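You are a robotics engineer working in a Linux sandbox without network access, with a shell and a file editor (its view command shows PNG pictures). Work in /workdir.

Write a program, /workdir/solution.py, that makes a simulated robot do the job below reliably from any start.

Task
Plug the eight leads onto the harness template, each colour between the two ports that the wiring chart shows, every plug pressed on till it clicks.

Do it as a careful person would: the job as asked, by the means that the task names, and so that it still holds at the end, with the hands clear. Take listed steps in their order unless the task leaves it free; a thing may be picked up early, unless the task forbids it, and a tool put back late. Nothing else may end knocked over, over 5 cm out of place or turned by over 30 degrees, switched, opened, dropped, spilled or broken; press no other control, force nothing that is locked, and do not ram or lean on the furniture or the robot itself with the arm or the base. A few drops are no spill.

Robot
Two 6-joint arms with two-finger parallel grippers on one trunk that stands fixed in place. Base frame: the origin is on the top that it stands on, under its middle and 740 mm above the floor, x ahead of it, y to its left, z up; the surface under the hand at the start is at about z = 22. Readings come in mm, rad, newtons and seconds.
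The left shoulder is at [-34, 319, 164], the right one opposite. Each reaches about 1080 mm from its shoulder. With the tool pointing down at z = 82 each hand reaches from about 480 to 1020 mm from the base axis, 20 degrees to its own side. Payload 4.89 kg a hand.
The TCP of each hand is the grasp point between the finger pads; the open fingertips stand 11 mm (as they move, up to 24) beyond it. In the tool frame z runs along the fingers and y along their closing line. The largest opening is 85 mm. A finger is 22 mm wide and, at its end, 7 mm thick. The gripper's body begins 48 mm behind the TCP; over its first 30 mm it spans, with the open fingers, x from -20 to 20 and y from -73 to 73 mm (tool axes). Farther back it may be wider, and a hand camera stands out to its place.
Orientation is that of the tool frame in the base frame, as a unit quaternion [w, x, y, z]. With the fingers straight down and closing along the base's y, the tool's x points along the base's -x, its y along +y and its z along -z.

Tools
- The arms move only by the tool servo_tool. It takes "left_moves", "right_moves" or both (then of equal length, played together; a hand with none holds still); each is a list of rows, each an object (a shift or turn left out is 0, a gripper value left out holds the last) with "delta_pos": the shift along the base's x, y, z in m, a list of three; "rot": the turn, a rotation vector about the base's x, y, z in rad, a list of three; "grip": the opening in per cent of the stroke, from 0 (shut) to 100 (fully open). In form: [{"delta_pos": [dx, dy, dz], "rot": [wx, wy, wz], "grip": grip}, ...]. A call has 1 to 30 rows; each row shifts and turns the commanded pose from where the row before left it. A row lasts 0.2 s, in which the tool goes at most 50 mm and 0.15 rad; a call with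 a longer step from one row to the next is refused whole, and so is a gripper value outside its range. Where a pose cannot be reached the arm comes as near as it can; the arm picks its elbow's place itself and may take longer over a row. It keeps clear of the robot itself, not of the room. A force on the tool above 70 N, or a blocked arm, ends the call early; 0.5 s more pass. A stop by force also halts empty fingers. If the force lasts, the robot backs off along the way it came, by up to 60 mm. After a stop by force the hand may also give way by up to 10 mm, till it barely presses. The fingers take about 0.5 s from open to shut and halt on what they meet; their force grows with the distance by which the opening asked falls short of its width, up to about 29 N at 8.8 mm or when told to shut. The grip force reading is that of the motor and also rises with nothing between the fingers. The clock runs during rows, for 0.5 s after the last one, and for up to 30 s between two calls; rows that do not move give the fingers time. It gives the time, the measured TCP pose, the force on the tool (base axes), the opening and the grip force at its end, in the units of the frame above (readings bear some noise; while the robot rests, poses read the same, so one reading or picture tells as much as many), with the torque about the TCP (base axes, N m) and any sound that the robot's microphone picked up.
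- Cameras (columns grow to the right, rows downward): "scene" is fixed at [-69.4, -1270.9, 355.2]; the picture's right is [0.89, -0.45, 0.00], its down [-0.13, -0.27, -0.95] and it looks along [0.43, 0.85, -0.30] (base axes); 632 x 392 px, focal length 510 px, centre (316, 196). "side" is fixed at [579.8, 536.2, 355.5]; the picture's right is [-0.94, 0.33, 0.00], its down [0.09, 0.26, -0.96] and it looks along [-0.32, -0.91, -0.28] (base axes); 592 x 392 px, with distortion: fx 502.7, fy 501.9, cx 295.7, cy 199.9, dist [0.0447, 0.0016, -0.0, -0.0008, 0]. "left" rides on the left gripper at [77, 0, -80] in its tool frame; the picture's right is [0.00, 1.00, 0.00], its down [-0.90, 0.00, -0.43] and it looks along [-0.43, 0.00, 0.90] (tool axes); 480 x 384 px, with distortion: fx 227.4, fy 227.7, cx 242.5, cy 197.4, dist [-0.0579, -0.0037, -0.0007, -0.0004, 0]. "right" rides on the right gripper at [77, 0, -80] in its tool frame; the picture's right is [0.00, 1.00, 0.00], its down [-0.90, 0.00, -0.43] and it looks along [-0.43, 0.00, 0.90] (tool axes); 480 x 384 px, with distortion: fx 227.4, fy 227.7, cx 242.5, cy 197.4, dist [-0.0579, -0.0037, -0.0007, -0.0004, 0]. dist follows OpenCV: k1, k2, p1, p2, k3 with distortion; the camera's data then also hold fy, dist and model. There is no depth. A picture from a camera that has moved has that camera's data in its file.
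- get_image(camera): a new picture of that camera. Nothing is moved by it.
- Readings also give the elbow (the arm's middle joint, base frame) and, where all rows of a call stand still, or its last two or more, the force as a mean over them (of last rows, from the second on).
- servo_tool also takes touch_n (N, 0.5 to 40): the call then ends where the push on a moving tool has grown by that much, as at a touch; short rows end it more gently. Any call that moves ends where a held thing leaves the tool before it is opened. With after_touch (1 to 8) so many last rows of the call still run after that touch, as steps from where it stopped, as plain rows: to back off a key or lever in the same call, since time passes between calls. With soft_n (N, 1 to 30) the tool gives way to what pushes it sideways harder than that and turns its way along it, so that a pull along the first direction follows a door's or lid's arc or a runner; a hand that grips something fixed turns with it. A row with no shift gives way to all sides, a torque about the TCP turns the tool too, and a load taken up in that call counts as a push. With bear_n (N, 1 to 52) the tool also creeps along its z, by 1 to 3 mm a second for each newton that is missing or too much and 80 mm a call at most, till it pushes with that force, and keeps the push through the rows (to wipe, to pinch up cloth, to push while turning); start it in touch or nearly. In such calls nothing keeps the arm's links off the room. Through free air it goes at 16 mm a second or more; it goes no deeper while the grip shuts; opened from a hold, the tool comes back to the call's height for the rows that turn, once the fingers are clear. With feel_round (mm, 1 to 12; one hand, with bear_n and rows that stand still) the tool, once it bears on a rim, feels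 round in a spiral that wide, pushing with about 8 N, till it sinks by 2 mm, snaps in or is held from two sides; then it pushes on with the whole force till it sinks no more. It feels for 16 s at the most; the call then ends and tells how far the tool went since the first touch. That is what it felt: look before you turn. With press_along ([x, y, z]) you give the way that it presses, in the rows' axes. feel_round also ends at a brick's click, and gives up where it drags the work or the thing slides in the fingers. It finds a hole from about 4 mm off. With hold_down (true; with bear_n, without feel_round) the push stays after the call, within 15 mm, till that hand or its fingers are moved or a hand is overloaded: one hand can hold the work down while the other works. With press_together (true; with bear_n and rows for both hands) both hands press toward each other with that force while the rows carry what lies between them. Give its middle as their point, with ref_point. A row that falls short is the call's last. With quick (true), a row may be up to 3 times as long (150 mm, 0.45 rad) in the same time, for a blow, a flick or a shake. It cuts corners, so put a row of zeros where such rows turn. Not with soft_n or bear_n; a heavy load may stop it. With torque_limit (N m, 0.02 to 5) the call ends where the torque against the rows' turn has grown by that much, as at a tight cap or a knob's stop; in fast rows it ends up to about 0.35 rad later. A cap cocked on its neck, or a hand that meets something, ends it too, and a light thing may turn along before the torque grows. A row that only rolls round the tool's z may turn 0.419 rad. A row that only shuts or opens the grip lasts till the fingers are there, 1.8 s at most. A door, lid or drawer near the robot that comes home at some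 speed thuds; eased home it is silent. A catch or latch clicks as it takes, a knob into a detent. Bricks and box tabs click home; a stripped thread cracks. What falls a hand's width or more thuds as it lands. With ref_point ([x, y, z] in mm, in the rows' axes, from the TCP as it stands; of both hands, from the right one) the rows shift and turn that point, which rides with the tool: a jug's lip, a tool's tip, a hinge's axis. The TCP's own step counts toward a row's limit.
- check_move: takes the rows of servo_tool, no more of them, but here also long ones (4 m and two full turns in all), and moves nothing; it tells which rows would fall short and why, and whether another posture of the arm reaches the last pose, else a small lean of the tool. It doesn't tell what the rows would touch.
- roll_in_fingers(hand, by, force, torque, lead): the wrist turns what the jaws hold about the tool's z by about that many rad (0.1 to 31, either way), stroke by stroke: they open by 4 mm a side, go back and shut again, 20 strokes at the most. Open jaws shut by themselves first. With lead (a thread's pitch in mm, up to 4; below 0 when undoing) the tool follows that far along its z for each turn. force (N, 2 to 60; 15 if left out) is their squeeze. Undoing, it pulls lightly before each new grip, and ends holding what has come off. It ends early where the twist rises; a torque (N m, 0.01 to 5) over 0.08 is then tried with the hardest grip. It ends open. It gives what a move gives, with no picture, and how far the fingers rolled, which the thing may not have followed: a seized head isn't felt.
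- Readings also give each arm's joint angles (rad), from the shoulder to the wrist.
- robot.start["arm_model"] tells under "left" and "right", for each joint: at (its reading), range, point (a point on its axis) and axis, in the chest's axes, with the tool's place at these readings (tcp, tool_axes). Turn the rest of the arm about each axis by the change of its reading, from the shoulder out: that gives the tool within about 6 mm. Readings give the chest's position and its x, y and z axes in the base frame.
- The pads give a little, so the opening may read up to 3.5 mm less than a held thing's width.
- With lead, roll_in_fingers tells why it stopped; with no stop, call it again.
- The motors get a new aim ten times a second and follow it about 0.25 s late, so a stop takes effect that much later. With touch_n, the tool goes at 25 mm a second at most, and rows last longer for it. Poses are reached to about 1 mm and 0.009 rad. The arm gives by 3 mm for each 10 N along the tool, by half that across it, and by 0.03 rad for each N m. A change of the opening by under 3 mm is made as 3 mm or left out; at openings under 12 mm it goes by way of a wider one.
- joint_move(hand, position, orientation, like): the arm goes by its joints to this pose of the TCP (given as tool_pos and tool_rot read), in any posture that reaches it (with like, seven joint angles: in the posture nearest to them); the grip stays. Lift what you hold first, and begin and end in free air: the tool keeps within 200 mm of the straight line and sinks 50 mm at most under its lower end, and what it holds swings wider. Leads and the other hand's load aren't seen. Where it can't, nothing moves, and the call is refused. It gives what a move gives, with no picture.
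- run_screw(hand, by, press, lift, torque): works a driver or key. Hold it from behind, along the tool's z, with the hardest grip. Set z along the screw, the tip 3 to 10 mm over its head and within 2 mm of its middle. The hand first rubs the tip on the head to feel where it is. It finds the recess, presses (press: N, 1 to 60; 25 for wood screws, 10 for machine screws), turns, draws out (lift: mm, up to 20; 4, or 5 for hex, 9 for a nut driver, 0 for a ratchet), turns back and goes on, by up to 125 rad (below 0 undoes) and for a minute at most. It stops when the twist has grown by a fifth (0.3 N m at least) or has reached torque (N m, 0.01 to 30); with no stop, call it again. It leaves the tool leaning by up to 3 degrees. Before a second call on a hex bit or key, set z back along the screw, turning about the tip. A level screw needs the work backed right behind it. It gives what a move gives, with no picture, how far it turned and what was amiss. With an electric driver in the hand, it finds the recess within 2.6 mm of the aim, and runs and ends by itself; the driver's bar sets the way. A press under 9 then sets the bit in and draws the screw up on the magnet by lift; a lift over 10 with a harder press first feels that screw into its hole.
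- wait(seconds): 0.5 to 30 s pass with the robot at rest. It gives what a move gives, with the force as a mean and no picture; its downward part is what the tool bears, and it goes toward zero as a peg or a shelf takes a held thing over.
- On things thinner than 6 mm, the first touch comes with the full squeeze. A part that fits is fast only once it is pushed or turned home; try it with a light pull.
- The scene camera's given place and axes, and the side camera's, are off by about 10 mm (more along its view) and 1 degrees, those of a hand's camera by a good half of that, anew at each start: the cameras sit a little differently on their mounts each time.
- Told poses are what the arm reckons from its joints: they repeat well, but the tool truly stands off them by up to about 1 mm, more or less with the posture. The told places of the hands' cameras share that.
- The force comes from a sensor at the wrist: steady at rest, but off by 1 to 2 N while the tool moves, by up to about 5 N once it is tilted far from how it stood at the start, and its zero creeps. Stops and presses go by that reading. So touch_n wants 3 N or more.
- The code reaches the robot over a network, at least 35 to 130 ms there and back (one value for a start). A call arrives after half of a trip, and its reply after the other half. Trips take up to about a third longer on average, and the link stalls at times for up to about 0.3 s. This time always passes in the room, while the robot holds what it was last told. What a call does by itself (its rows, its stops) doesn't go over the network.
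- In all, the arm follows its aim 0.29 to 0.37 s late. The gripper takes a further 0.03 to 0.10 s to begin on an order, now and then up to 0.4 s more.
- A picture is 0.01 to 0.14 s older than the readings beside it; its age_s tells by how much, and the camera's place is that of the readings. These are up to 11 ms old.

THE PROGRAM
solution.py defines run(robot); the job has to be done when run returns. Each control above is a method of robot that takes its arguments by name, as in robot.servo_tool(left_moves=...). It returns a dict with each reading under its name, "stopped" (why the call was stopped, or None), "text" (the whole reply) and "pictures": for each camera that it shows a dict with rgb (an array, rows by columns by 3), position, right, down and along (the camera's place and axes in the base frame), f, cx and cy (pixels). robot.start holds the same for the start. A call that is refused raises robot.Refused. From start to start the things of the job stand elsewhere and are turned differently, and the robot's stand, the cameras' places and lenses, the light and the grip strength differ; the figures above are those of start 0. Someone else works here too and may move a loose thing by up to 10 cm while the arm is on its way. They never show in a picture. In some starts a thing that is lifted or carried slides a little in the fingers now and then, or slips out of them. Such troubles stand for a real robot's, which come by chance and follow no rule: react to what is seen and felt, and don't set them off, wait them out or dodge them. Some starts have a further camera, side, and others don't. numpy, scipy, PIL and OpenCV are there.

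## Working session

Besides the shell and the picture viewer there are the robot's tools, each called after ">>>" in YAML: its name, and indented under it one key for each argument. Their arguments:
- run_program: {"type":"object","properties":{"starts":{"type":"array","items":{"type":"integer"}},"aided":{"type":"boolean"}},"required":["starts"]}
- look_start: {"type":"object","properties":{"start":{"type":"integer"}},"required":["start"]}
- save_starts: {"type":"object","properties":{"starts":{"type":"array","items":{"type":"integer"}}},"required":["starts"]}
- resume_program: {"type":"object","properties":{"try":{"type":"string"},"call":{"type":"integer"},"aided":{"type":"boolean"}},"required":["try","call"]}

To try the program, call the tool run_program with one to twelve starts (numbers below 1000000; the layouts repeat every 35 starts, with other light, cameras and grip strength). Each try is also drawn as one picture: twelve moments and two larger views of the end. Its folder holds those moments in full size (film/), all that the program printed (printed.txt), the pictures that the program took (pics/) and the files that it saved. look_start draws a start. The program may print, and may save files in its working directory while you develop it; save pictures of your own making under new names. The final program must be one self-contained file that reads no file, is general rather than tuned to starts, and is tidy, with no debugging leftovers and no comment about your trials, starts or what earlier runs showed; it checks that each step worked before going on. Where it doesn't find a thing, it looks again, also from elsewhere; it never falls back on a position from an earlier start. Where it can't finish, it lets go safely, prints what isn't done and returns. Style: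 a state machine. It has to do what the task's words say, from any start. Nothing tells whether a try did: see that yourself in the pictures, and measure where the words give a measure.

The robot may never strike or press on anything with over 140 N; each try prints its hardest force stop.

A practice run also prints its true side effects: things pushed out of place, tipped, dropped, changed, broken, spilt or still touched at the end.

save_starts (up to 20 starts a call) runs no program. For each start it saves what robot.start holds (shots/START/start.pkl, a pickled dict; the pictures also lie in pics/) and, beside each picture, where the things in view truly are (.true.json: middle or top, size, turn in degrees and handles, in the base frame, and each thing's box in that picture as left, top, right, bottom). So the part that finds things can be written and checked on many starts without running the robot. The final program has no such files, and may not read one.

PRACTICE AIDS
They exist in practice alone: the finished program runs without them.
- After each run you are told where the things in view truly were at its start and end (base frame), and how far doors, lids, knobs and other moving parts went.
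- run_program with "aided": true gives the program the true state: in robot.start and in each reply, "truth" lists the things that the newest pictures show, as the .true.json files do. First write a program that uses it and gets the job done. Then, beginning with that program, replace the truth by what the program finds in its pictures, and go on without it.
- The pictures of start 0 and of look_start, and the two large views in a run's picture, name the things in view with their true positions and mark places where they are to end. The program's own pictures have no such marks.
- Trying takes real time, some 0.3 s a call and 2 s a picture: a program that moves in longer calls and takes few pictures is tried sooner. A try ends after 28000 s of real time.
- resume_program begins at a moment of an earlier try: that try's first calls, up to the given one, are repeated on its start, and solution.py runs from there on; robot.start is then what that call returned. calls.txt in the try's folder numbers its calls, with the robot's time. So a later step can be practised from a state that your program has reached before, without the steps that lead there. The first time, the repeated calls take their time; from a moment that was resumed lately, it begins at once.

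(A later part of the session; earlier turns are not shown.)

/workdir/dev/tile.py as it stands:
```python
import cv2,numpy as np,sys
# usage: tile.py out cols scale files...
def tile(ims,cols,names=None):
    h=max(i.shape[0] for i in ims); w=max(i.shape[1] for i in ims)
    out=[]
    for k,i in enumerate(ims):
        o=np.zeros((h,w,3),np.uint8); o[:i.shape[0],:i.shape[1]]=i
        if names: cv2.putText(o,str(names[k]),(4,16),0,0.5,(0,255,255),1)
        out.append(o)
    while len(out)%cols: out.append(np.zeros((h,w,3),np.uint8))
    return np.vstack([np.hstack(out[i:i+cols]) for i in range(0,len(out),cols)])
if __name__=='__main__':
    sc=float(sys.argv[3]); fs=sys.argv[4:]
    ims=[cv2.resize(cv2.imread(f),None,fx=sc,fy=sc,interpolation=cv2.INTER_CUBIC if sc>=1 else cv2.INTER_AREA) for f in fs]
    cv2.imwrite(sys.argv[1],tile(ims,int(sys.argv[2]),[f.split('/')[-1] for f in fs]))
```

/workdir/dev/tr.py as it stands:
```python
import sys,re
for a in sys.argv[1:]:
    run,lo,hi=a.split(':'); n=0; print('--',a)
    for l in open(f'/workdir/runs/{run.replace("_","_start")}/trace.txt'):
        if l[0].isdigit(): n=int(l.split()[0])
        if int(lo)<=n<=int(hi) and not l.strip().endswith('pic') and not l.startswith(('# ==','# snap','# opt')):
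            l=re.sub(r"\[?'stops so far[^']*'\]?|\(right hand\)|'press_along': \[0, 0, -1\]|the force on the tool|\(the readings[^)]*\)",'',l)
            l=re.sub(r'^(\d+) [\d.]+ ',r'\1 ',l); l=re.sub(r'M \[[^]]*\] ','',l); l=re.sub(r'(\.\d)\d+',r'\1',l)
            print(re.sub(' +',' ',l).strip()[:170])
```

>>> run_program:
  starts: [38,42,46,47,51,52]
  aided: true

```text
start 38: the program ran to its end; ended at 1444 s after 671 calls; force stops 0; side effects: none; picture: runs/018_start38/film.png
truly, at the start (base frame, mm): white lead middle [231.0, -96.0, 7.0]; white plug middle [172.0, -156.0, 10.0], turned 76.0 degrees; white plug middle [316.0, -87.0, 10.0], turned 155.0 degrees; yellow lead middle [276.0, -753.0, 9.0]; yellow plug middle [191.0, -810.0, 10.0], turned 80.0 degrees; yellow plug middle [338.0, -760.0, 8.0], turned -18.0 degrees; blue lead middle [257.0, -615.0, 4.0]; blue plug middle [123.0, -673.0, 10.0], turned 47.0 degrees; blue plug middle [403.0, -625.0, 10.0], turned 153.0 degrees; green lead middle [441.0, -647.0, 5.0]; green plug middle [325.0, -688.0, 10.0], turned 42.0 degrees; green plug middle [562.0, -663.0, 10.0], turned 150.0 degrees; purple lead middle [241.0, -88.0, 6.0]; purple plug middle [153.0, -87.0, 10.0], turned 38.0 degrees; purple plug middle [298.0, -156.0, 10.0], turned 92.0 degrees; orange lead middle [379.0, -705.0, 5.0]
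truly, at the end (base frame, mm): white lead middle [412.0, -210.0, 31.0]; white plug middle [352.0, -226.0, 37.0], turned 75.0 degrees; white plug middle [431.0, -261.0, 37.0], turned 42.0 degrees; yellow lead middle [428.0, -307.0, 35.0]; yellow plug middle [354.0, -269.0, 37.0], turned 31.0 degrees; yellow plug middle [431.0, -384.0, 38.0], turned 30.0 degrees; blue lead middle [451.0, -392.0, 40.0]; blue plug middle [432.0, -506.0, 37.0], turned 26.0 degrees; blue plug middle [354.0, -313.0, 37.0], turned 5.0 degrees; green lead middle [261.0, -299.0, 35.0]; green plug middle [348.0, -354.0, 37.0], turned 163.0 degrees; green plug middle [273.0, -231.0, 37.0], turned -143.0 degrees; purple lead middle [233.0, -325.0, 32.0]; purple plug middle [272.0, -271.0, 37.0], turned 179.0 degrees; purple plug middle [272.0, -379.0, 37.0], turned -179.0 degrees; orange lead middle [365.0, -359.0, 38.0]
All eight leads are plugged on.

start 42: the program ran to its end; ended at 2131 s after 1280 calls; force stops 0; side effects: none; picture: runs/018_start42/film.png
truly, at the start (base frame, mm): white lead middle [240.0, -91.0, 6.0]; white plug middle [156.0, -82.0, 10.0], turned 24.0 degrees; white plug middle [300.0, -151.0, 10.0], turned 104.0 degrees; yellow lead middle [316.0, -765.0, 5.0]; yellow plug middle [204.0, -780.0, 10.0], turned 29.0 degrees; yellow plug middle [423.0, -801.0, 10.0], turned 139.0 degrees; blue lead middle [296.0, -538.0, 4.0]; blue plug middle [152.0, -561.0, 10.0], turned 32.0 degrees; blue plug middle [435.0, -584.0, 10.0], turned 138.0 degrees; green lead middle [431.0, -703.0, 5.0]; green plug middle [310.0, -685.0, 10.0], turned 14.0 degrees; green plug middle [531.0, -773.0, 10.0], turned 122.0 degrees; purple lead middle [366.0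, 54.0, 6.0]; purple plug middle [286.0, 16.0, 10.0], turned 64.0 degrees; purple plug middle [447.0, 19.0, 10.0], turned 116.0 degrees; orange lead middle [341.0, -643.0, 5.0]
truly, at the end (base frame, mm): white lead middle [412.0, -220.0, 30.0]; white plug middle [352.0, -226.0, 37.0], turned 70.0 degrees; white plug middle [431.0, -261.0, 37.0], turned 46.0 degrees; yellow lead middle [362.0, -369.0, 37.0]; yellow plug middle [426.0, -386.0, 37.0], turned -150.0 degrees; yellow plug middle [350.0, -273.0, 38.0], turned -115.0 degrees; blue lead middle [194.0, -609.0, 4.0]; blue plug middle [113.0, -727.0, 10.0], turned 40.0 degrees; blue plug middle [278.0, -576.0, 10.0], turned 87.0 degrees; green lead middle [264.0, -318.0, 30.0]; green plug middle [273.0, -231.0, 37.0], turned -130.0 degrees; green plug middle [349.0, -356.0, 39.0], turned -157.0 degrees; purple lead middle [227.0, -314.0, 34.0]; purple plug middle [272.0, -378.0, 37.0], turned 156.0 degrees; purple plug middle [272.0, -271.0, 37.0], turned 177.0 degrees; orange lead middle [262.0, -408.0, 45.0]
Not done: the blue plug at switch b, the blue plug at bridge.

start 46: the program ran to its end; ended at 1983 s after 1176 calls; force stops 1, the hardest at 70 N; side effects: none; picture: runs/018_start46/film.png
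truly, at the start (base frame, mm): white lead middle [255.0, -82.0, 6.0]; white plug middle [178.0, -119.0, 10.0], turned 57.0 degrees; white plug middle [338.0, -101.0, 10.0], turned 136.0 degrees; yellow lead middle [263.0, -788.0, 4.0]; yellow plug middle [169.0, -779.0, 10.0], turned 50.0 degrees; yellow plug middle [364.0, -774.0, 8.0], turned -159.0 degrees; blue lead middle [282.0, -605.0, 4.0]; blue plug middle [144.0, -654.0, 10.0], turned 43.0 degrees; blue plug middle [427.0, -625.0, 10.0], turned 149.0 degrees; green lead middle [259.0, -725.0, 5.0]; green plug middle [166.0, -730.0, 9.0], turned 162.0 degrees; green plug middle [386.0, -738.0, 10.0], turned 159.0 degrees; purple lead middle [376.0, 16.0, 5.0]; purple plug middle [285.0, 0.0, 8.0], turned 68.0 degrees; purple plug middle [465.0, -18.0, 10.0], turned 110.0 degrees; orange lead middle [279.0, -695.0, 4.0]
truly, at the end (base frame, mm): white lead middle [407.0, -210.0, 30.0]; white plug middle [352.0, -226.0, 37.0], turned 79.0 degrees; white plug middle [431.0, -261.0, 37.0], turned 45.0 degrees; yellow lead middle [430.0, -301.0, 37.0]; yellow plug middle [354.0, -270.0, 37.0], turned 18.0 degrees; yellow plug middle [432.0, -384.0, 38.0], turned 25.0 degrees; blue lead middle [450.0, -399.0, 42.0]; blue plug middle [432.0, -506.0, 37.0], turned 23.0 degrees; blue plug middle [354.0, -314.0, 37.0], turned -20.0 degrees; green lead middle [321.0, -279.0, 36.0]; green plug middle [273.0, -231.0, 38.0], turned -141.0 degrees; green plug middle [353.0, -353.0, 37.0], turned 37.0 degrees; purple lead middle [222.0, -211.0, 13.0]; purple plug middle [207.0, -116.0, 7.0], turned -53.0 degrees; purple plug middle [272.0, -271.0, 37.0], turned 177.0 degrees; orange lead middle [279.0, -415.0,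 39.0]
Not done: the orange plug at volume out, the purple plug at tone.

start 47: the program ran to its end; ended at 2815 s after 1559 calls; force stops 4, the hardest at 111 N; side effects: none; picture: runs/018_start47/film.png
truly, at the start (base frame, mm): white lead middle [217.0, -178.0, 6.0]; white plug middle [145.0, -223.0, 10.0], turned 63.0 degrees; white plug middle [301.0, -188.0, 10.0], turned 143.0 degrees; yellow lead middle [437.0, -756.0, 5.0]; yellow plug middle [324.0, -746.0, 10.0], turned 17.0 degrees; yellow plug middle [533.0, -814.0, 10.0], turned 127.0 degrees; blue lead middle [347.0, -621.0, 21.0]; blue plug middle [479.0, -589.0, 7.0], turned -152.0 degrees; blue plug middle [265.0, -593.0, 7.0], turned 56.0 degrees; green lead middle [351.0, -728.0, 5.0]; green plug middle [230.0, -746.0, 10.0], turned 31.0 degrees; green plug middle [467.0, -766.0, 10.0], turned 139.0 degrees; purple lead middle [392.0, -71.0, 6.0]; purple plug middle [310.0, -106.0, 10.0], turned 61.0 degrees; purple plug middle [471.0, -111.0, 10.0], turned 115.0 degrees; orange lead middle [276.0, -648.0, 5.0]
truly, at the end (base frame, mm): white lead middle [389.0, -217.0, 33.0]; white plug middle [352.0, -226.0, 39.0], turned 70.0 degrees; white plug middle [431.0, -261.0, 38.0], turned 51.0 degrees; yellow lead middle [427.0, -298.0, 37.0]; yellow plug middle [431.0, -383.0, 37.0], turned 41.0 degrees; yellow plug middle [353.0, -270.0, 37.0], turned 30.0 degrees; blue lead middle [452.0, -280.0, 39.0]; blue plug middle [354.0, -314.0, 38.0], turned -18.0 degrees; blue plug middle [461.0, -210.0, 32.0], turned -9.0 degrees; green lead middle [339.0, -260.0, 35.0]; green plug middle [353.0, -353.0, 37.0], turned 39.0 degrees; green plug middle [278.0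, -230.0, 38.0], turned -10.0 degrees; purple lead middle [318.0, -324.0, 32.0]; purple plug middle [278.0, -379.0, 37.0], turned -1.0 degrees; purple plug middle [278.0, -271.0, 37.0], turned 3.0 degrees; orange lead middle [368.0, -361.0, 38.0]
Not done: the blue plug at bridge, the black plug at jack.

start 51: the program ran to its end; ended at 1698 s after 996 calls; force stops 0; side effects: none; picture: runs/018_start51/film.png
truly, at the start (base frame, mm): white lead middle [380.0, -48.0, 6.0]; white plug middle [296.0, -59.0, 10.0], turned 38.0 degrees; white plug middle [453.0, -93.0, 10.0], turned 118.0 degrees; yellow lead middle [363.0, -728.0, 3.0]; yellow plug middle [296.0, -755.0, 9.0], turned -134.0 degrees; yellow plug middle [432.0, -703.0, 10.0], turned 32.0 degrees; blue lead middle [435.0, -579.0, 4.0]; blue plug middle [289.0, -585.0, 10.0], turned 26.0 degrees; blue plug middle [567.0, -641.0, 10.0], turned 131.0 degrees; green lead middle [303.0, -736.0, 11.0]; green plug middle [176.0, -738.0, 10.0], turned 13.0 degrees; green plug middle [388.0, -742.0, 8.0], turned -4.0 degrees; purple lead middle [417.0, 58.0, 6.0]; purple plug middle [331.0, 35.0, 10.0], turned 54.0 degrees; purple plug middle [490.0, 10.0, 10.0], turned 108.0 degrees; orange lead middle [376.0, -672.0, 5.0]
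truly, at the end (base frame, mm): white lead middle [409.0, -210.0, 30.0]; white plug middle [431.0, -261.0, 37.0], turned 49.0 degrees; white plug middle [352.0, -226.0, 37.0], turned 74.0 degrees; yellow lead middle [391.0, -342.0, 46.0]; yellow plug middle [426.0, -385.0, 38.0], turned 170.0 degrees; yellow plug middle [349.0, -273.0, 37.0], turned -133.0 degrees; blue lead middle [445.0, -215.0, 22.0]; blue plug middle [488.0, -75.0, 8.0], turned -106.0 degrees; blue plug middle [354.0, -312.0, 37.0], turned 13.0 degrees; green lead middle [349.0, -265.0, 33.0]; green plug middle [353.0, -353.0, 37.0], turned 39.0 degrees; green plug middle [278.0, -228.0, 37.0], turned 24.0 degrees; purple lead middle [296.0, -306.0, 54.0]; purple plug middle [277.0, -268.0, 38.0], turned 51.0 degrees; purple plug middle [278.0, -379.0, 37.0], turned 0.0 degrees; orange lead middle [366.0, -360.0, 36.0]
Not done: the blue plug at bridge.

start 52: the program ran to its end; ended at 1305 s after 637 calls; force stops 0; side effects: none; picture: runs/018_start52/film.png
truly, at the start (base frame, mm): white lead middle [352.0, -84.0, 6.0]; white plug middle [268.0, -83.0, 10.0], turned 30.0 degrees; white plug middle [418.0, -138.0, 10.0], turned 110.0 degrees; yellow lead middle [216.0, -804.0, 2.0]; yellow plug middle [115.0, -781.0, 7.0], turned -79.0 degrees; yellow plug middle [314.0, -792.0, 7.0], turned -72.0 degrees; blue lead middle [223.0, -637.0, 4.0]; blue plug middle [104.0, -722.0, 10.0], turned 59.0 degrees; blue plug middle [367.0, -616.0, 10.0], turned 165.0 degrees; green lead middle [373.0, -724.0, 5.0]; green plug middle [268.0, -787.0, 10.0], turned 52.0 degrees; green plug middle [495.0, -715.0, 10.0], turned 161.0 degrees; purple lead middle [316.0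, 9.0, 6.0]; purple plug middle [228.0, -6.0, 10.0], turned 48.0 degrees; purple plug middle [384.0, -48.0, 10.0], turned 102.0 degrees; orange lead middle [319.0, -687.0, 5.0]
truly, at the end (base frame, mm): white lead middle [363.0, -215.0, 30.0]; white plug middle [302.0, -226.0, 37.0], turned 77.0 degrees; white plug middle [382.0, -262.0, 37.0], turned 27.0 degrees; yellow lead middle [372.0, -311.0, 44.0]; yellow plug middle [381.0, -384.0, 37.0], turned 27.0 degrees; yellow plug middle [304.0, -270.0, 37.0], turned 29.0 degrees; blue lead middle [401.0, -390.0, 39.0]; blue plug middle [304.0, -313.0, 37.0], turned 6.0 degrees; blue plug middle [381.0, -506.0, 37.0], turned 25.0 degrees; green lead middle [252.0, -299.0, 37.0]; green plug middle [223.0, -231.0, 37.0], turned -129.0 degrees; green plug middle [298.0, -357.0, 37.0], turned -145.0 degrees; purple lead middle [208.0, -323.0, 41.0]; purple plug middle [222.0, -270.0, 38.0], turned 166.0 degrees; purple plug middle [222.0, -379.0, 37.0], turned -178.0 degrees; orange lead middle [233.0, -405.0, 33.0]
All eight leads are plugged on.
```

```bash
cd /workdir/dev; python st1.py 018
```

```text
== 018_start38 671
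   red@37 S S [15] LAY(8,[array([198.7,) !PRES:click@72
   yellow@125 S [15] LAY(8,[]) OK y0.24 H - H [55x] y0.23 L44 - [66a] !PICK:down@213 L-9 [66a] y0.22 S [-0] OK
   red@398 y0.7 L36 [66a] y0.7 [0x] !PICK:empty@440 S [0] LAY(8,[]) OK S [-15] OK
== 018_start42 1280
   blue@41 S S [45] LAY(8,[array([) !LAY_:caught@63 S S [0x] !PICK:down@85 S S [-20a] !PICK:caught@108 S [-0] LAY(8,[]) !LAY_:caught@128 L67 S [66a] S [-0] LAY(8,[]) !LAY_:caught@177 L-76 S [66a] !PICK:fingers@202
   yellow@207 S [-0] LAY(8,[]) OK L41 L43 L38 L43 y0.69 [0x] !PICK:empty@294 L43 L39 L36 L40 y0.71 [0x] !PICK:empty@349 L37 L41 L37 L40 y0.69 [-20x] !PICK:empty@404 L41 L37 L36 L40 y0.71 [20x] !PICK:empty@459 L38 L37 L37 L38 y0.71 [-20x] !PICK:empty@514 L37 L40 L37 L40 y0.7 [20x] !PICK:empty@569 L38 L40 L37 L41 y0.69 [0x] !PICK:empty@625 L36 L41 L36 L39 y0.68 [0x]
   white@894 L43 L53 [66a] S [0] LAY(8,[]) OK L8 [66a] !SET_:caught@960 L-1 [66a] L0 [66a] !SET_:caught@999 L-0 [66a] !SET_:caught@1019 L0 [66a] S [15] OK
   blue@1212 y0.7 S [-0] LAY(8,[]) !LAY_:caught@1234 y0.68 S [-0] LAY(8,[]) !LAY_:caught@1263
== 018_start46 1176
   purple@195 L-1 S [0] LAY(8,[]) OK L3 [0x] L3 [66a] L-11 [66a] L-12 [66a] L-11 [66a] L-10 [66a] L-12 [66a] L-16 [66a] L-13 [66a] L-11 [66a] L-12 [66a] L-7 [66a] L-13 [66a] L-8 [66a] L-14 [66a]
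   orange@589 S [-0] LAY(8,[]) OK L-2 [66a] L1 [66a] L-2 [66a] L-2 [66a] L5 [0x] !!!FORCE70@705 !PICK:me@705 L-10 [66a] L-6 [66a] L-6 [66a] L-14 [66a] L-14 [66a] L-3 [66a] L-6 [66a] L2 [66a] S [-15] !PRES:click@904
   green@981 L-3 S [0] LAY(8,[]) OK S [-0] !PICK:fingers@1035 T62 [0x] L-29 [66a] S [-0] !PICK:fingers@1089 L-39 [0x] L82 [60] OK
== 018_start47 1559
   blue@41 L-21 L-13 [66a] S [0] LAY(8,[]) OK y0.38 L-27 [35a] !PICK:one@116 L29 [66a] S [-0] !!!FORCE111@173 !!!FORCE70@180 !PRES:click@181 y0.83 [0x] !SET_:caught@204 L-5 [0x] L79 [60] !PLUG:pin@259 !SET_:way@260 y0.79 [0x] !PICK:one@277 y0.84 [0x] !SET_:one@297 S [-0] !PICK:caught@313 L69 [-25] !!!FORCE70@381 !PRES:click@382 y0.8 [0x] L78 [55a] L81 [0x]
   green@590 S [-0] LAY(8,[]) OK L18 [0x] L17 [66a] L3 [66a] !PICK:fingers@666 T64 [66a] !PICK:empty@681 L-16 [66a] S [0] OK
   black@739 S [15] LAY(8,[]) !LAY_:caught@751 !!!FORCE94@758 !LOCA:m@758 !POP@761
   white@801 y0.84 [0x] L-13 [0x] L-17 [0x] L-15 [0x] L-16 [66a] L-18 [66a] !PICK:empty@912 L-21 [66a] S [-0] OK
   black@977 y0.41 L-11 S - !SEAR:short@1025 L-8 S [0x] - - T139 - - - [60x] y0.27 S [0] LAY(8,[]) OK L-16 [0x] L-15 [66a] !SET_:caught@1179 L-11 [66a] L31 [0x] L33 [66a] !PICK:down@1231 L36 [0x] L42 [66a] L52 [0x] L42 [66a] L72 [50a] !PICK:down@1320 L29 [66a] L18 [66a]
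== 018_start51 996
   blue@41 S S [0] LAY(7,[array([) OK L0 [0x] L-4 [0x] L-8 [0x] L-3 [0x] L-4 [-20x] L-4 [0x] L-2 [-20x] L0 [0x] L-5 [0x] L-5 [0x] L-2 [0x] L-0 [0x] L-3 [0x] L-3 [0x] L-2 [0x]
   green@568 S [0] LAY(8,[]) OK L13 [66a] L48 [66a] !PICK:empty@634 L38 [66a] S [-0] OK
   yellow@686 L-2 L-3 [66a] L0 S [-0] LAY(8,[]) OK y0.76 [0x] !SET_:caught@766 y0.79 [0x] !SET_:caught@788 y0.81 [20x] S [15] OK
   purple@895 S [-0] LAY(8,[]) OK L50 [66a] !SET_:caught@937 L2 [66a] S [15] OK
== 018_start52 637
   green@337 S [-0] LAY(7,[]) OK L36 [66a] !PICK:down@371 L30 [66a] L20 [66a] T25 [0x] S [-0] OK
```

```bash
cd /workdir/dev; cat pv.py zv.py ex.py hv.py; python tr.py 018_46:255:330
```

```text
import sys,cv2,numpy as np
from harness import loadlog
from tile import tile
# usage: pv.py run:n,n,n run:n ... (nearest picture at or after n)
ims=[]
for a in sys.argv[1:]:
    run,ns=a.split(':'); L,P=loadlog('../runs/'+run)
    for n in ns.split(','):
        n=min([k for k in P.order if k>=int(n)] or [P.order[-1]]); im=P[n]['rgb'][:,:,::-1].copy()
        cv2.putText(im,f'{run[4:]} {n}',(3,14),0,0.5,(0,255,255),1); ims.append(im)
cv2.imwrite('a.png',tile(ims,3))
import sys,cv2,numpy as np,core
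from harness import loadlog
from tile import tile
# usage: zv.py half run:x,y,z:n,n,n
half=float(sys.argv[1]); ims=[]
for a in sys.argv[2:]:
    run,p,ns=a.split(':'); L,P=loadlog('../runs/'+run); p=np.array(p.split(','),float)
    mount=[e[2][1] for e in L if e[0]=='cal'][0]
    for n in ns.split(','):
        n=min([k for k in P.order if k>=int(n)] or [P.order[-1]]); v=core.View(P[n],mount)
        c=v.project(p); r=half*227/np.linalg.norm(p-v.eye); s=150/r
        im=cv2.warpAffine(P[n]['rgb'][:,:,::-1].copy(),np.array([[s,0,150-s*c[0]],[0,s,150-s*c[1]]]),(300,300),flags=cv2.INTER_CUBIC)
        cv2.putText(im,f'{run[4:]} {n}',(3,14),0,0.5,(0,255,255),1); ims.append(im)
cv2.imwrite('a.png',tile(ims,5))
import sys,cv2,numpy as np,core
from core import *
from harness import loadlog
from tile import tile
# usage: ex.py run:n ... -> the three exam views (with fit) of the last planned plug before call n, and the next snap
ims=[]
def crop(v,p,half,f=None,txt='',S=200):
    c=v.project(p); r=half*227/np.linalg.norm(p-v.eye); s=S/2/r
    im=cv2.warpAffine(v.rgb[:,:,::-1].copy(),np.array([[s,0,S/2-s*c[0]],[0,s,S/2-s*c[1]]]),(S,S),flags=cv2.INTER_CUBIC)
    if im.mean()<90: im=np.clip(im*(95/im.mean()),0,255).astype(np.uint8)
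    if f is not None:
        pts=[f.at(h)+(level(np.arange(0,360,30.))*r)@f.axes.T for h,r in ((0,7),(20,8))]+[f.at(13)+np.outer([9,11.5,14],f.stub)]
        for q,col in zip(pts,((255,255,0),(0,255,255),(255,0,255))):
            for k in (v.project(q)-c)*s+S/2: cv2.circle(im,tuple(int(round(u)) for u in k),1,col,-1)
    cv2.putText(im,txt,(3,13),0,0.45,(255,255,255),1); return im
if __name__=='__main__':
  for a in sys.argv[1:]:
    run,ns=a.split(':'); L,P=loadlog('../runs/'+run.replace('_','_start')); mount=[e[2][1] for e in L if e[0]=='cal'][0]
    for n in map(int,ns.split(',')):
        pl=[e for e in L if e[0]=='plan' and e[1]<=n][-1]; f=pl[2][1]
        ex=[e for e in L if e[0]=='exam' and e[1]<=pl[1] and e[2][3] is not None and np.allclose(e[2][3].middle,f.middle)][-1]
        ims+=[crop(View(P[k],mount),f.middle,32,f,f'{run[4:]} {k} t{f.tilt:.0f}') for k in ex[2][2]]
        k=min(k for k in P.order if k>pl[1]); ims.append(crop(View(P[k],mount),f.middle,32,f,f'{k} b{pl[2][2].pitch:.0f} w{P[k]["state"]["right_opening"]}'))
  cv2.imwrite('a.png',tile(ims,8))
import sys,cv2,numpy as np,core
from core import *
from harness import loadlog
from tile import tile
# usage: hv.py tag run:n,n  -> held plug with expected outline (snap at or before n)
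tag=sys.argv[1]; ims=[]
for a in sys.argv[2:]:
    run,ns=a.split(':'); L,P=loadlog('../runs/'+run.replace('_','_start'))
    mount=[e[2][1] for e in L if e[0]=='cal'][0]
    for n in ns.split(','):
      for t in tag.split(','):
        e=[e for e in L if e[0]=='snap' and e[2][0]==t and e[1]<=int(n)][-1]; g=e[2][3]; p=P[e[2][2]]; v=View(p,mount)
        w,x,y,z=p['state']['right_tool_rot']; ax=Rotation.from_quat([x,y,z,w]).as_matrix(); tip=np.array(p['state']['right_tool_pos'])+TIP*ax[:,2]
        up=tool_axes([0,0,0,0,g.pitch]); A=ax@up.T; m=tip+ax@g.mouth
        c=v.project(m+A@UP*10); s=4.0
        im=cv2.warpAffine(p['rgb'][:,:,::-1].copy(),np.array([[s,0,120-s*c[0]],[0,s,150-s*c[1]]]),(240,300),flags=cv2.INTER_CUBIC)
        for h,r in ((0,7),(4,8),(20,8)):
            q=(v.project(m+(level(np.arange(0,360,15.))*r+UP*h)@A.T)-c)*s+[120,150]
            for k in q: cv2.circle(im,tuple(int(round(u)) for u in k),1,(0,255,255),-1)
        cv2.putText(im,f'{run[4:]} {e[1]} {t[:4]} b{g.pitch:.0f}',(3,14),0,0.5,(0,255,255),1); ims.append(im)
cv2.imwrite('a.png',tile(ims,6))
-- 018_46:255:330
255 2 {'touch_n': 7} [182.8, -150.3, 67.0] F [0.5, 0.8, -0.1] op 19.6 30.4
# setting [ 207.5 -109.1 2.2 -72.3 0. ] from (array([ 180.5, -145.1, 9.1]), array([ 204. , -194.5, 0. ]))
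256 5 {'touch_n': 7} [203.8, -115.7, 49.8] F [0.8, 0.6, -0.2] op 19.9 31.3
257 1 {'touch_n': 7} [208.1, -108.8, 46.1] F [0.3, 0.1, 0.5] op 19.9 30.9
258 8 {'touch_n': 3} [208.2, -108.8, 27.7] F [0.2, 0.5, 0.0] op 19.9 31.1 stopped in row 8 : TOUCH
# set at 1.1
260 1 [208.2, -108.8, 27.6] F [0.2, 0.5, 0.2] op 36.4 0.0
261 3 [207.7, -109.1, 60.0] F [0.6, 0.6, 0.2] op 36.4 0.1
262 3 [227.6, -172.9, 112.3] F [0.5, 0.8, 0.2] op 85.2 0.2
264 4 [252.4, -228.0, 71.0] F [0.1, 0.9, 0.5] op 85.2 0.1
266 4 [309.6, -133.9, 81.2] F [0.6, -0.1, 0.6] op 85.2 0.1
268 5 [174.1, -172.5, 64.8] F [0.5, 0.8, 0.4] op 85.2 0.0
# exam purple [ 207.6 -115.6 11. ] [ 208. -115. 9.1] t91 top-142 stub-52/3 m0.9 [(143, 91), (324, 92), (331, 90)]
# plan purple grasp [ 196.7 -123.9 3.2 38.3 -6. ] op 24.0 beta 66 stub -86.8 cost 2.6 aside [ 234.1 -122. 25.5 -11.4 66. ] 12.4
270 15 [194.8, -124.5, 62.6] F [-0.1, 0.4, 0.5] op 23.6 0.0
271 8 {'touch_n': 6} [195.1, -125.5, 28.4] F [0.3, 0.1, 3.7] op 24.0 0.5
272 1 [194.8, -125.2, 29.3] F [0.6, -0.4, 5.5] op 16.1 31.1
274 2 {'touch_n': 7} [197.4, -130.8, 67.0] F [-0.1, 0.6, 0.0] op 16.1 31.0
# setting [ 234.1 -122. 25.5 -11.4 66. ] from (array([ 208. , -115. , 9.1]), array([ 219.8, -169. , 0. ]))
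275 4 {'touch_n': 7} [220.4, -123.8, 67.0] F [0.9, 0.7, -0.8] op 16.1 30.6
276 4 {'touch_n': 7} [242.4, -123.0, 61.9] F [2.2, 0.6, -1.4] op 16.3 31.1
277 3 {'touch_n': 7} [256.4, -126.9, 55.5] F [2.3, 0.2, -1.6] op 16.1 30.8
278 8 {'touch_n': 3} [255.5, -126.7, 34.6] F [2.1, 0.8, 0.9] op 16.1 30.7
# set at -1.5
280 1 [255.6, -126.7, 33.5] F [2.3, 0.5, -0.9] op 25.9 0.0
281 3 [255.7, -126.7, 65.3] F [2.3, 0.3, -2.0] op 25.9 0.1
282 9 [311.4, -117.7, 112.4] F [0.6, 0.7, 0.1] op 85.2 0.1
284 4 [351.5, -112.7, 70.5] F [1.3, 0.6, -1.2] op 85.2 0.0
286 4 [277.4, -33.5, 82.3] F [0.8, 0.3, -0.4] op 85.2 0.0
288 5 [289.4, -200.7, 81.2] F [0.5, 0.9, 0.0] op 85.2 0.2
# exam purple [ 232.5 -123.6 11. ] [ 233. -122.7 9.1] t91 top-160 stub-69/-11 m0.8 [(165, 91), (301, 90), (306, 91)]
# plan purple grasp [ 219.5 -127.7 3.2 20.4 -6. ] op 24.0 beta 66 stub -100.8 cost 2.6 aside [ 188.8 -119.5 25.5 35.5 66. ] 12.1
290 5 [217.3, -129.1, 62.2] F [0.0, 1.2, 0.5] op 23.6 0.1
291 7 {'touch_n': 6} [217.7, -128.1, 28.4] F [-0.2, 0.3, 4.7] op 23.6 0.3
292 1 [217.4, -128.2, 28.2] F [-1.0, -0.2, 4.4] op 16.1 30.8
294 2 {'touch_n': 7} [218.5, -134.3, 67.1] F [-0.3, 0.3, 0.5] op 16.1 31.1
# setting [ 188.8 -119.5 25.5 35.5 66. ] from (array([ 233. , -122.7, 9.1]), array([ 226.5, -178. , 0. ]))
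295 4 {'touch_n': 7} [216.1, -122.8, 66.6] F [1.6, 0.3, -0.5] op 15.6 31.1
296 5 {'touch_n': 7} [209.7, -108.4, 58.2] F [3.1, 0.7, -2.3] op 15.6 30.9
297 1 {'touch_n': 7} [206.8, -105.6, 55.3] F [3.7, 0.6, -2.3] op 15.6 31.3
298 8 {'touch_n': 3} [206.9, -105.7, 37.4] F [4.0, 1.3, -0.8] op 15.6 31.2 stopped in row 8 : TOUCH
# set at 2.0
300 1 [206.8, -105.7, 37.3] F [3.9, 1.0, -1.8] op 25.6 0.1
301 3 [206.6, -106.0, 69.5] F [3.5, 1.1, -2.7] op 25.6 0.0
302 9 [248.0, -67.2, 113.3] F [0.3, 0.4, -0.2] op 85.2 0.0
304 4 [272.0, -44.8, 69.3] F [1.8, 0.6, -1.0] op 85.2 0.0
306 4 [166.6, -36.8, 82.6] F [1.2, 0.6, -0.8] op 85.2 0.1
308 5 [285.4, -153.7, 80.9] F [0.6, 0.7, -0.3] op 85.2 0.0
# exam purple [ 187.1 -128.9 11. ] [ 187.4 -128.2 9.1] t91 top-137 stub-47/-12 m0.8 [(156, 91), (293, 91), (320, 91)]
# plan purple grasp [ 177. -138. 3.2 43.1 -6. ] op 24.0 beta 66 stub -101.6 cost 2.6 aside [ 213.6 -126.2 25.5 -11.4 66. ] 12.2
310 5 [174.7, -139.8, 62.4] F [-0.9, 0.7, 0.6] op 24.4 0.1
311 8 {'touch_n': 6} [175.3, -139.4, 27.6] F [0.2, 0.6, 1.3] op 24.4 0.0
312 1 [175.3, -139.4, 27.8] F [-0.1, 0.6, 1.3] op 16.3 31.3
314 2 {'touch_n': 7} [178.3, -145.0, 67.4] F [0.0, 0.8, 0.1] op 16.3 30.9
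# setting [ 213.6 -126.2 25.5 -11.4 66. ] from (array([ 187.4, -128.2, 9.1]), array([ 201., -181., 0.]))
315 4 {'touch_n': 7} [198.2, -134.5, 67.3] F [1.0, 0.9, -0.8] op 16.3 31.2
316 5 {'touch_n': 7} [223.4, -129.5, 61.0] F [2.0, 0.1, -1.5] op 16.3 30.5
317 3 {'touch_n': 7} [235.7, -130.4, 55.3] F [2.5, 0.3, -1.3] op 16.3 30.3
318 8 {'touch_n': 3} [235.2, -130.1, 37.0] F [2.9, 0.5, -0.7] op 16.3 31.1 stopped in row 8 : TOUCH
# set at 1.6
320 1 [235.2, -130.2, 37.0] F [2.7, 0.3, -1.0] op 25.9 0.0
321 3 [235.3, -130.5, 69.1] F [2.6, 0.7, -2.0] op 25.9 0.0
322 9 [291.4, -137.5, 112.4] F [0.0, 0.4, -0.2] op 84.8 0.1
324 4 [327.4, -141.0, 70.8] F [1.0, 0.7, -0.6] op 84.8 0.1
326 4 [271.0, -47.4, 82.3] F [0.9, 0.2, -0.1] op 84.8 0.1
328 5 [247.4, -211.9, 81.3] F [0.4, 0.5, -0.2] op 84.8 0.0
# exam purple [ 208.4 -125.7 11. ] [ 208.6 -124.6 9.1] t91 top-148 stub-58/-11 m0.8 [(167, 91), (333, 29), (340, 91)]
# plan purple grasp [ 196.4 -132.2 3.2 32. -6. ] op 24.0 beta 66 stub -100.6 cost 2.6 aside [234.7 -95.8 25.4 -10.4 66. ] 12.3
330 8 [194.6, -134.5, 62.3] F [0.0, 0.7, 0.8] op 24.4 0.0
```

```bash
cd /workdir/dev; python pv.py 018_start46:267,273,279,283,285,287,293,299,303
```

```text
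(no output)
```

View /workdir/dev/a.png

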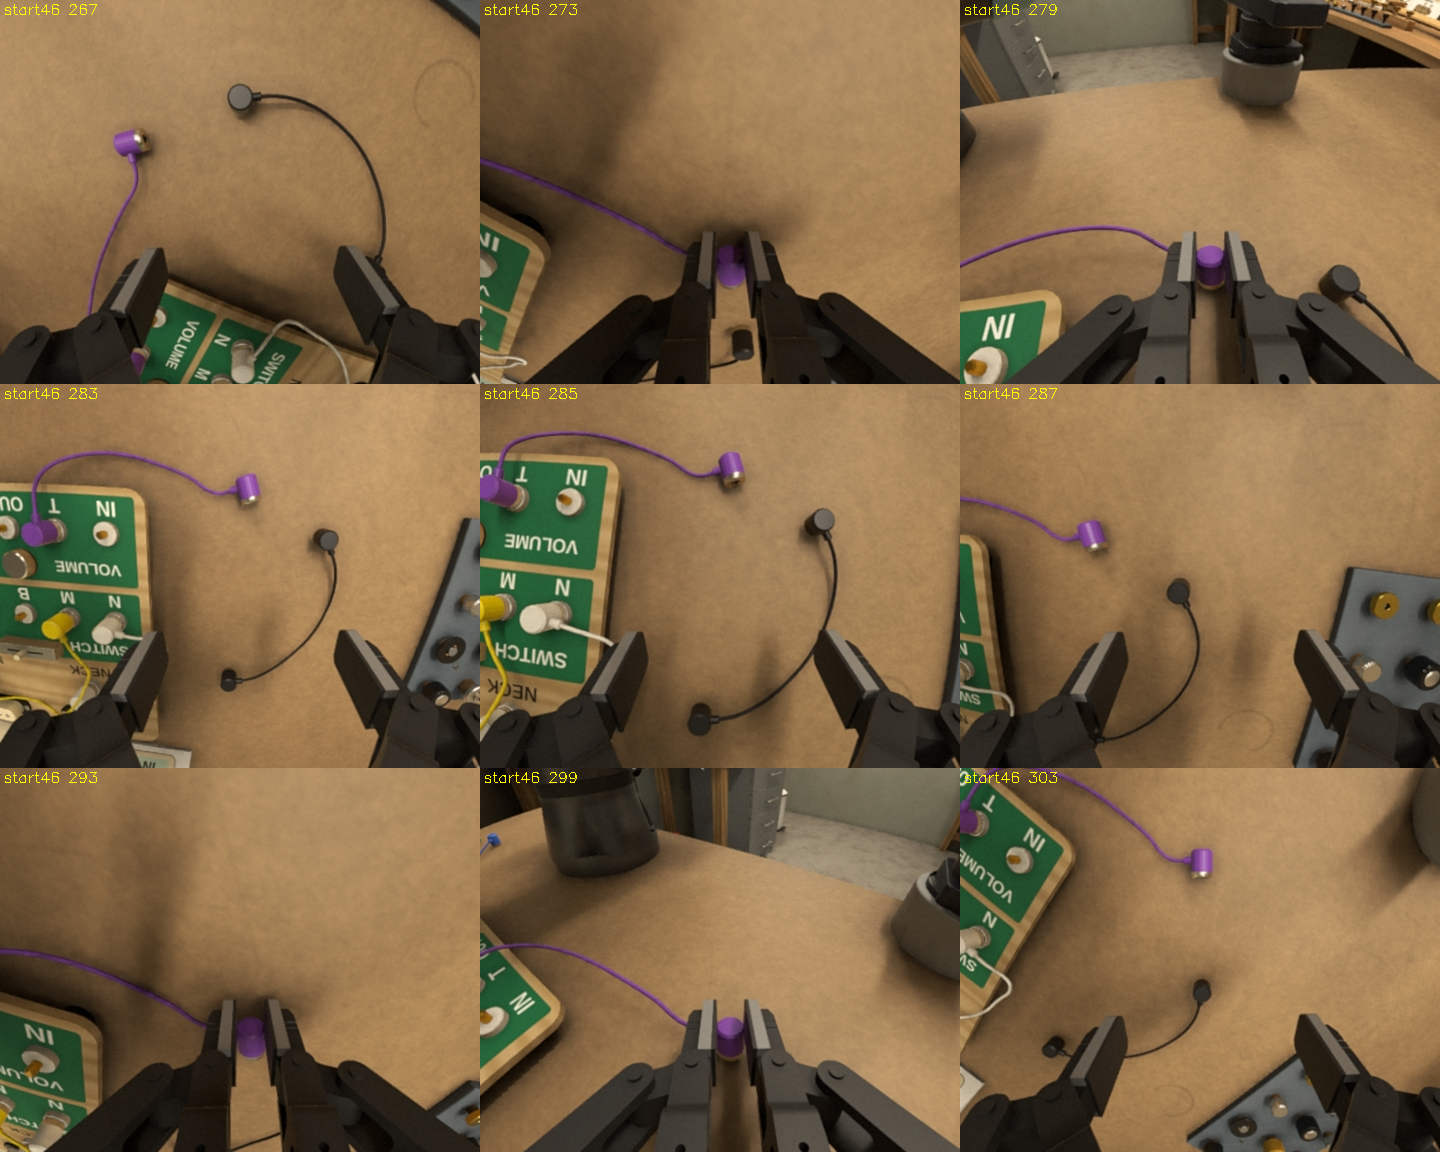

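```bash
cd /workdir/dev; cat dry.py | head -80; ls ../shots | head -50
```

```text
from t12 import *
import sys,time,collections,traceback
WIRING=dict(red=('battery','preamp 9v'),black=('jack','preamp out'),orange=('preamp in','volume out'),purple=('tone','volume t'),green=('switch out','volume in'),blue=('bridge','switch b'),yellow=('middle','switch m'),white=('neck','switch n'))
class Fake:
    class Refused(Exception): pass
    def __init__(s,start,verbose):
        s.start=start; s.p=np.array(start['right_tool_pos'],float); w,x,y,z=start['right_tool_rot']; s.R=Rotation.from_quat([x,y,z,w]); s.op=85; s.t=0; s.v=verbose; s.lines=[]; s.pressing=False
    def servo_tool(s,right_moves=(),**k):
        for r in right_moves:
            d=np.array(r.get('delta_pos',[0,0,0]))*1000; w=np.array(r.get('rot',[0,0,0])); assert np.linalg.norm(d)<=50 and np.linalg.norm(w)<=.15
            s.p+=d; s.R=Rotation.from_rotvec(w)*s.R; s.t+=max(.2,np.linalg.norm(d)/25*('touch_n' in k))
            if 'grip' in r: s.op=r['grip']*.85 or (16 if 'rot' not in r else 0)
        st=None; tx=''; s.t+=.6
        if 'feel_round' in k: s.p[2]-=8; st='it sank'; tx='heard: snap'; s.t+=7
        x,y,z,w=s.R.as_quat()
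        return {'right_tool_pos':s.p.copy(),'right_tool_rot':[w,x,y,z],'right_opening':s.op,'right_contact_force':[0,0,0],'right_grasp_force':30,'stopped':st,'text':tx}
    def note(s,*a,**k):
        t=' '.join(str(round(float(x),1)) if isinstance(x,(float,np.floating)) else str(x) for x in a); s.lines.append(t)
        if s.v or a[0]=='!!': print(t)
    def keep(s,*a): pass
    snap=keep; exam=keep
    def trouble(s,*a): s.note('!!',*a,sys.exc_info()[1])
    def pics(s,n): return []
    def plan(s,j): s.note('plan',j.plan.plug.middle,j.plan.plug.tilt,j.grasp.pose,j.grasp.cover,j.grasp.pitch,round(j.plan.cost,1),*((j.plan.port,round(j.plan.yaw),j.plan.spot) if j.plan.port else (j.plan.pose,)))
def setup(run,verbose=False):
    s=int(run.split('start')[1]); H,E,L,P=world(s,'../runs/'+run)
    sv=[e for e in L if e[0]=='survey'][0]; ns=[n for n in P.order if n<=sv[1]][-7:]
    R=Fake(H.robot.start,verbose); H.robot=R
    it=iter(ns); lf=E.look_from; E.look_from=lambda *a,**k: View(P[next(it)],H.mount); E.bench[:]=False; E.loose={c:[] for c in COLOURS}; del H.room.layers['clutter']; E.survey()
    E.look_from=lambda pose,lowest=70.: H.travel(pose,opening=STROKE,lowest=lowest,rest=1)
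    J=Job(R); J.hand,J.eyes,J.room=H,E,H.room
    E.stray=lambda *a:(0,None); E.wiring=WIRING; E.find_wiring=lambda:None; E.survey=lambda:None
    J.make_room=lambda:State.READ_CHART
    return J,H,E,R
def dry(run,seed,verbose=False,plying=.4):
    rng=np.random.default_rng(seed); J,H,E,R=setup(run,verbose)
    E.scan=lambda v:None
    def examine(colour,place):
        import core; keep=core.fit_plug; core.fit_plug=lambda *a:None
        try: Eyes.examine(E,colour,place)
        finally: core.fit_plug=keep
        l=J.lead; h=heading(l.anchor-place)+rng.normal()*30 if l.seated else rng.uniform(0,360)
        if rng.random()>(plying if not l.moves or J.grasp.cover else 1): return Plug(place*[1,1,0]+12*UP,plug_axes(level(h),UP))
        if l.moves and not J.grasp.cover: return Plug(place*[1,1,0]+8*UP,spin(J.set_yaw-J.grasp.pose[3])@J.plan.plug.axes)
        a=level(h+rng.choice([-90,90])); r=np.radians(rng.choice([-20,10,40,80]))
        return Plug(place*[1,1,0]+8*UP,plug_axes(level(h)*np.cos(r)+UP*np.sin(r),a))
    E.examine=examine; sa=J.set_aside
    def set_aside():
        r=sa(); J.set_yaw=H.pose[3]; return r
    J.set_aside=set_aside
    t=time.time(); J.run(); c=collections.Counter(l.split()[1] for l in R.lines if l.startswith('=='))
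    print(run,seed,'cpu',round(time.time()-t),'sim',round(R.t),'aside',c['SET_ASIDE'],[l.split()[2][:3] for l in R.lines if l.startswith('== LAY')],[l.split()[-9:] and l for l in R.lines if l.startswith('plan') and ' 0.0 0 ' in l][:0],collections.Counter(l.split('] ')[2].split()[0]+'/'+l.split('] ')[2].split()[1] for l in R.lines if l.startswith('plan') and l.split('] ')[1].startswith('90')))
if __name__=='__main__':
    for s in sys.argv[2:]: dry('013_start'+s,int(sys.argv[1]),len(sys.argv)==3)
0
1
10
11
12
13
14
15
16
17
18
19
2
3
4
5
6
7
8
9
```

```bash
cd /workdir/dev; python hv.py set 018_46:279,299,319,339,620,640 018_38:250 018_52:400,420 018_47:80,150 018_51:610
```

```text
(no output)
```

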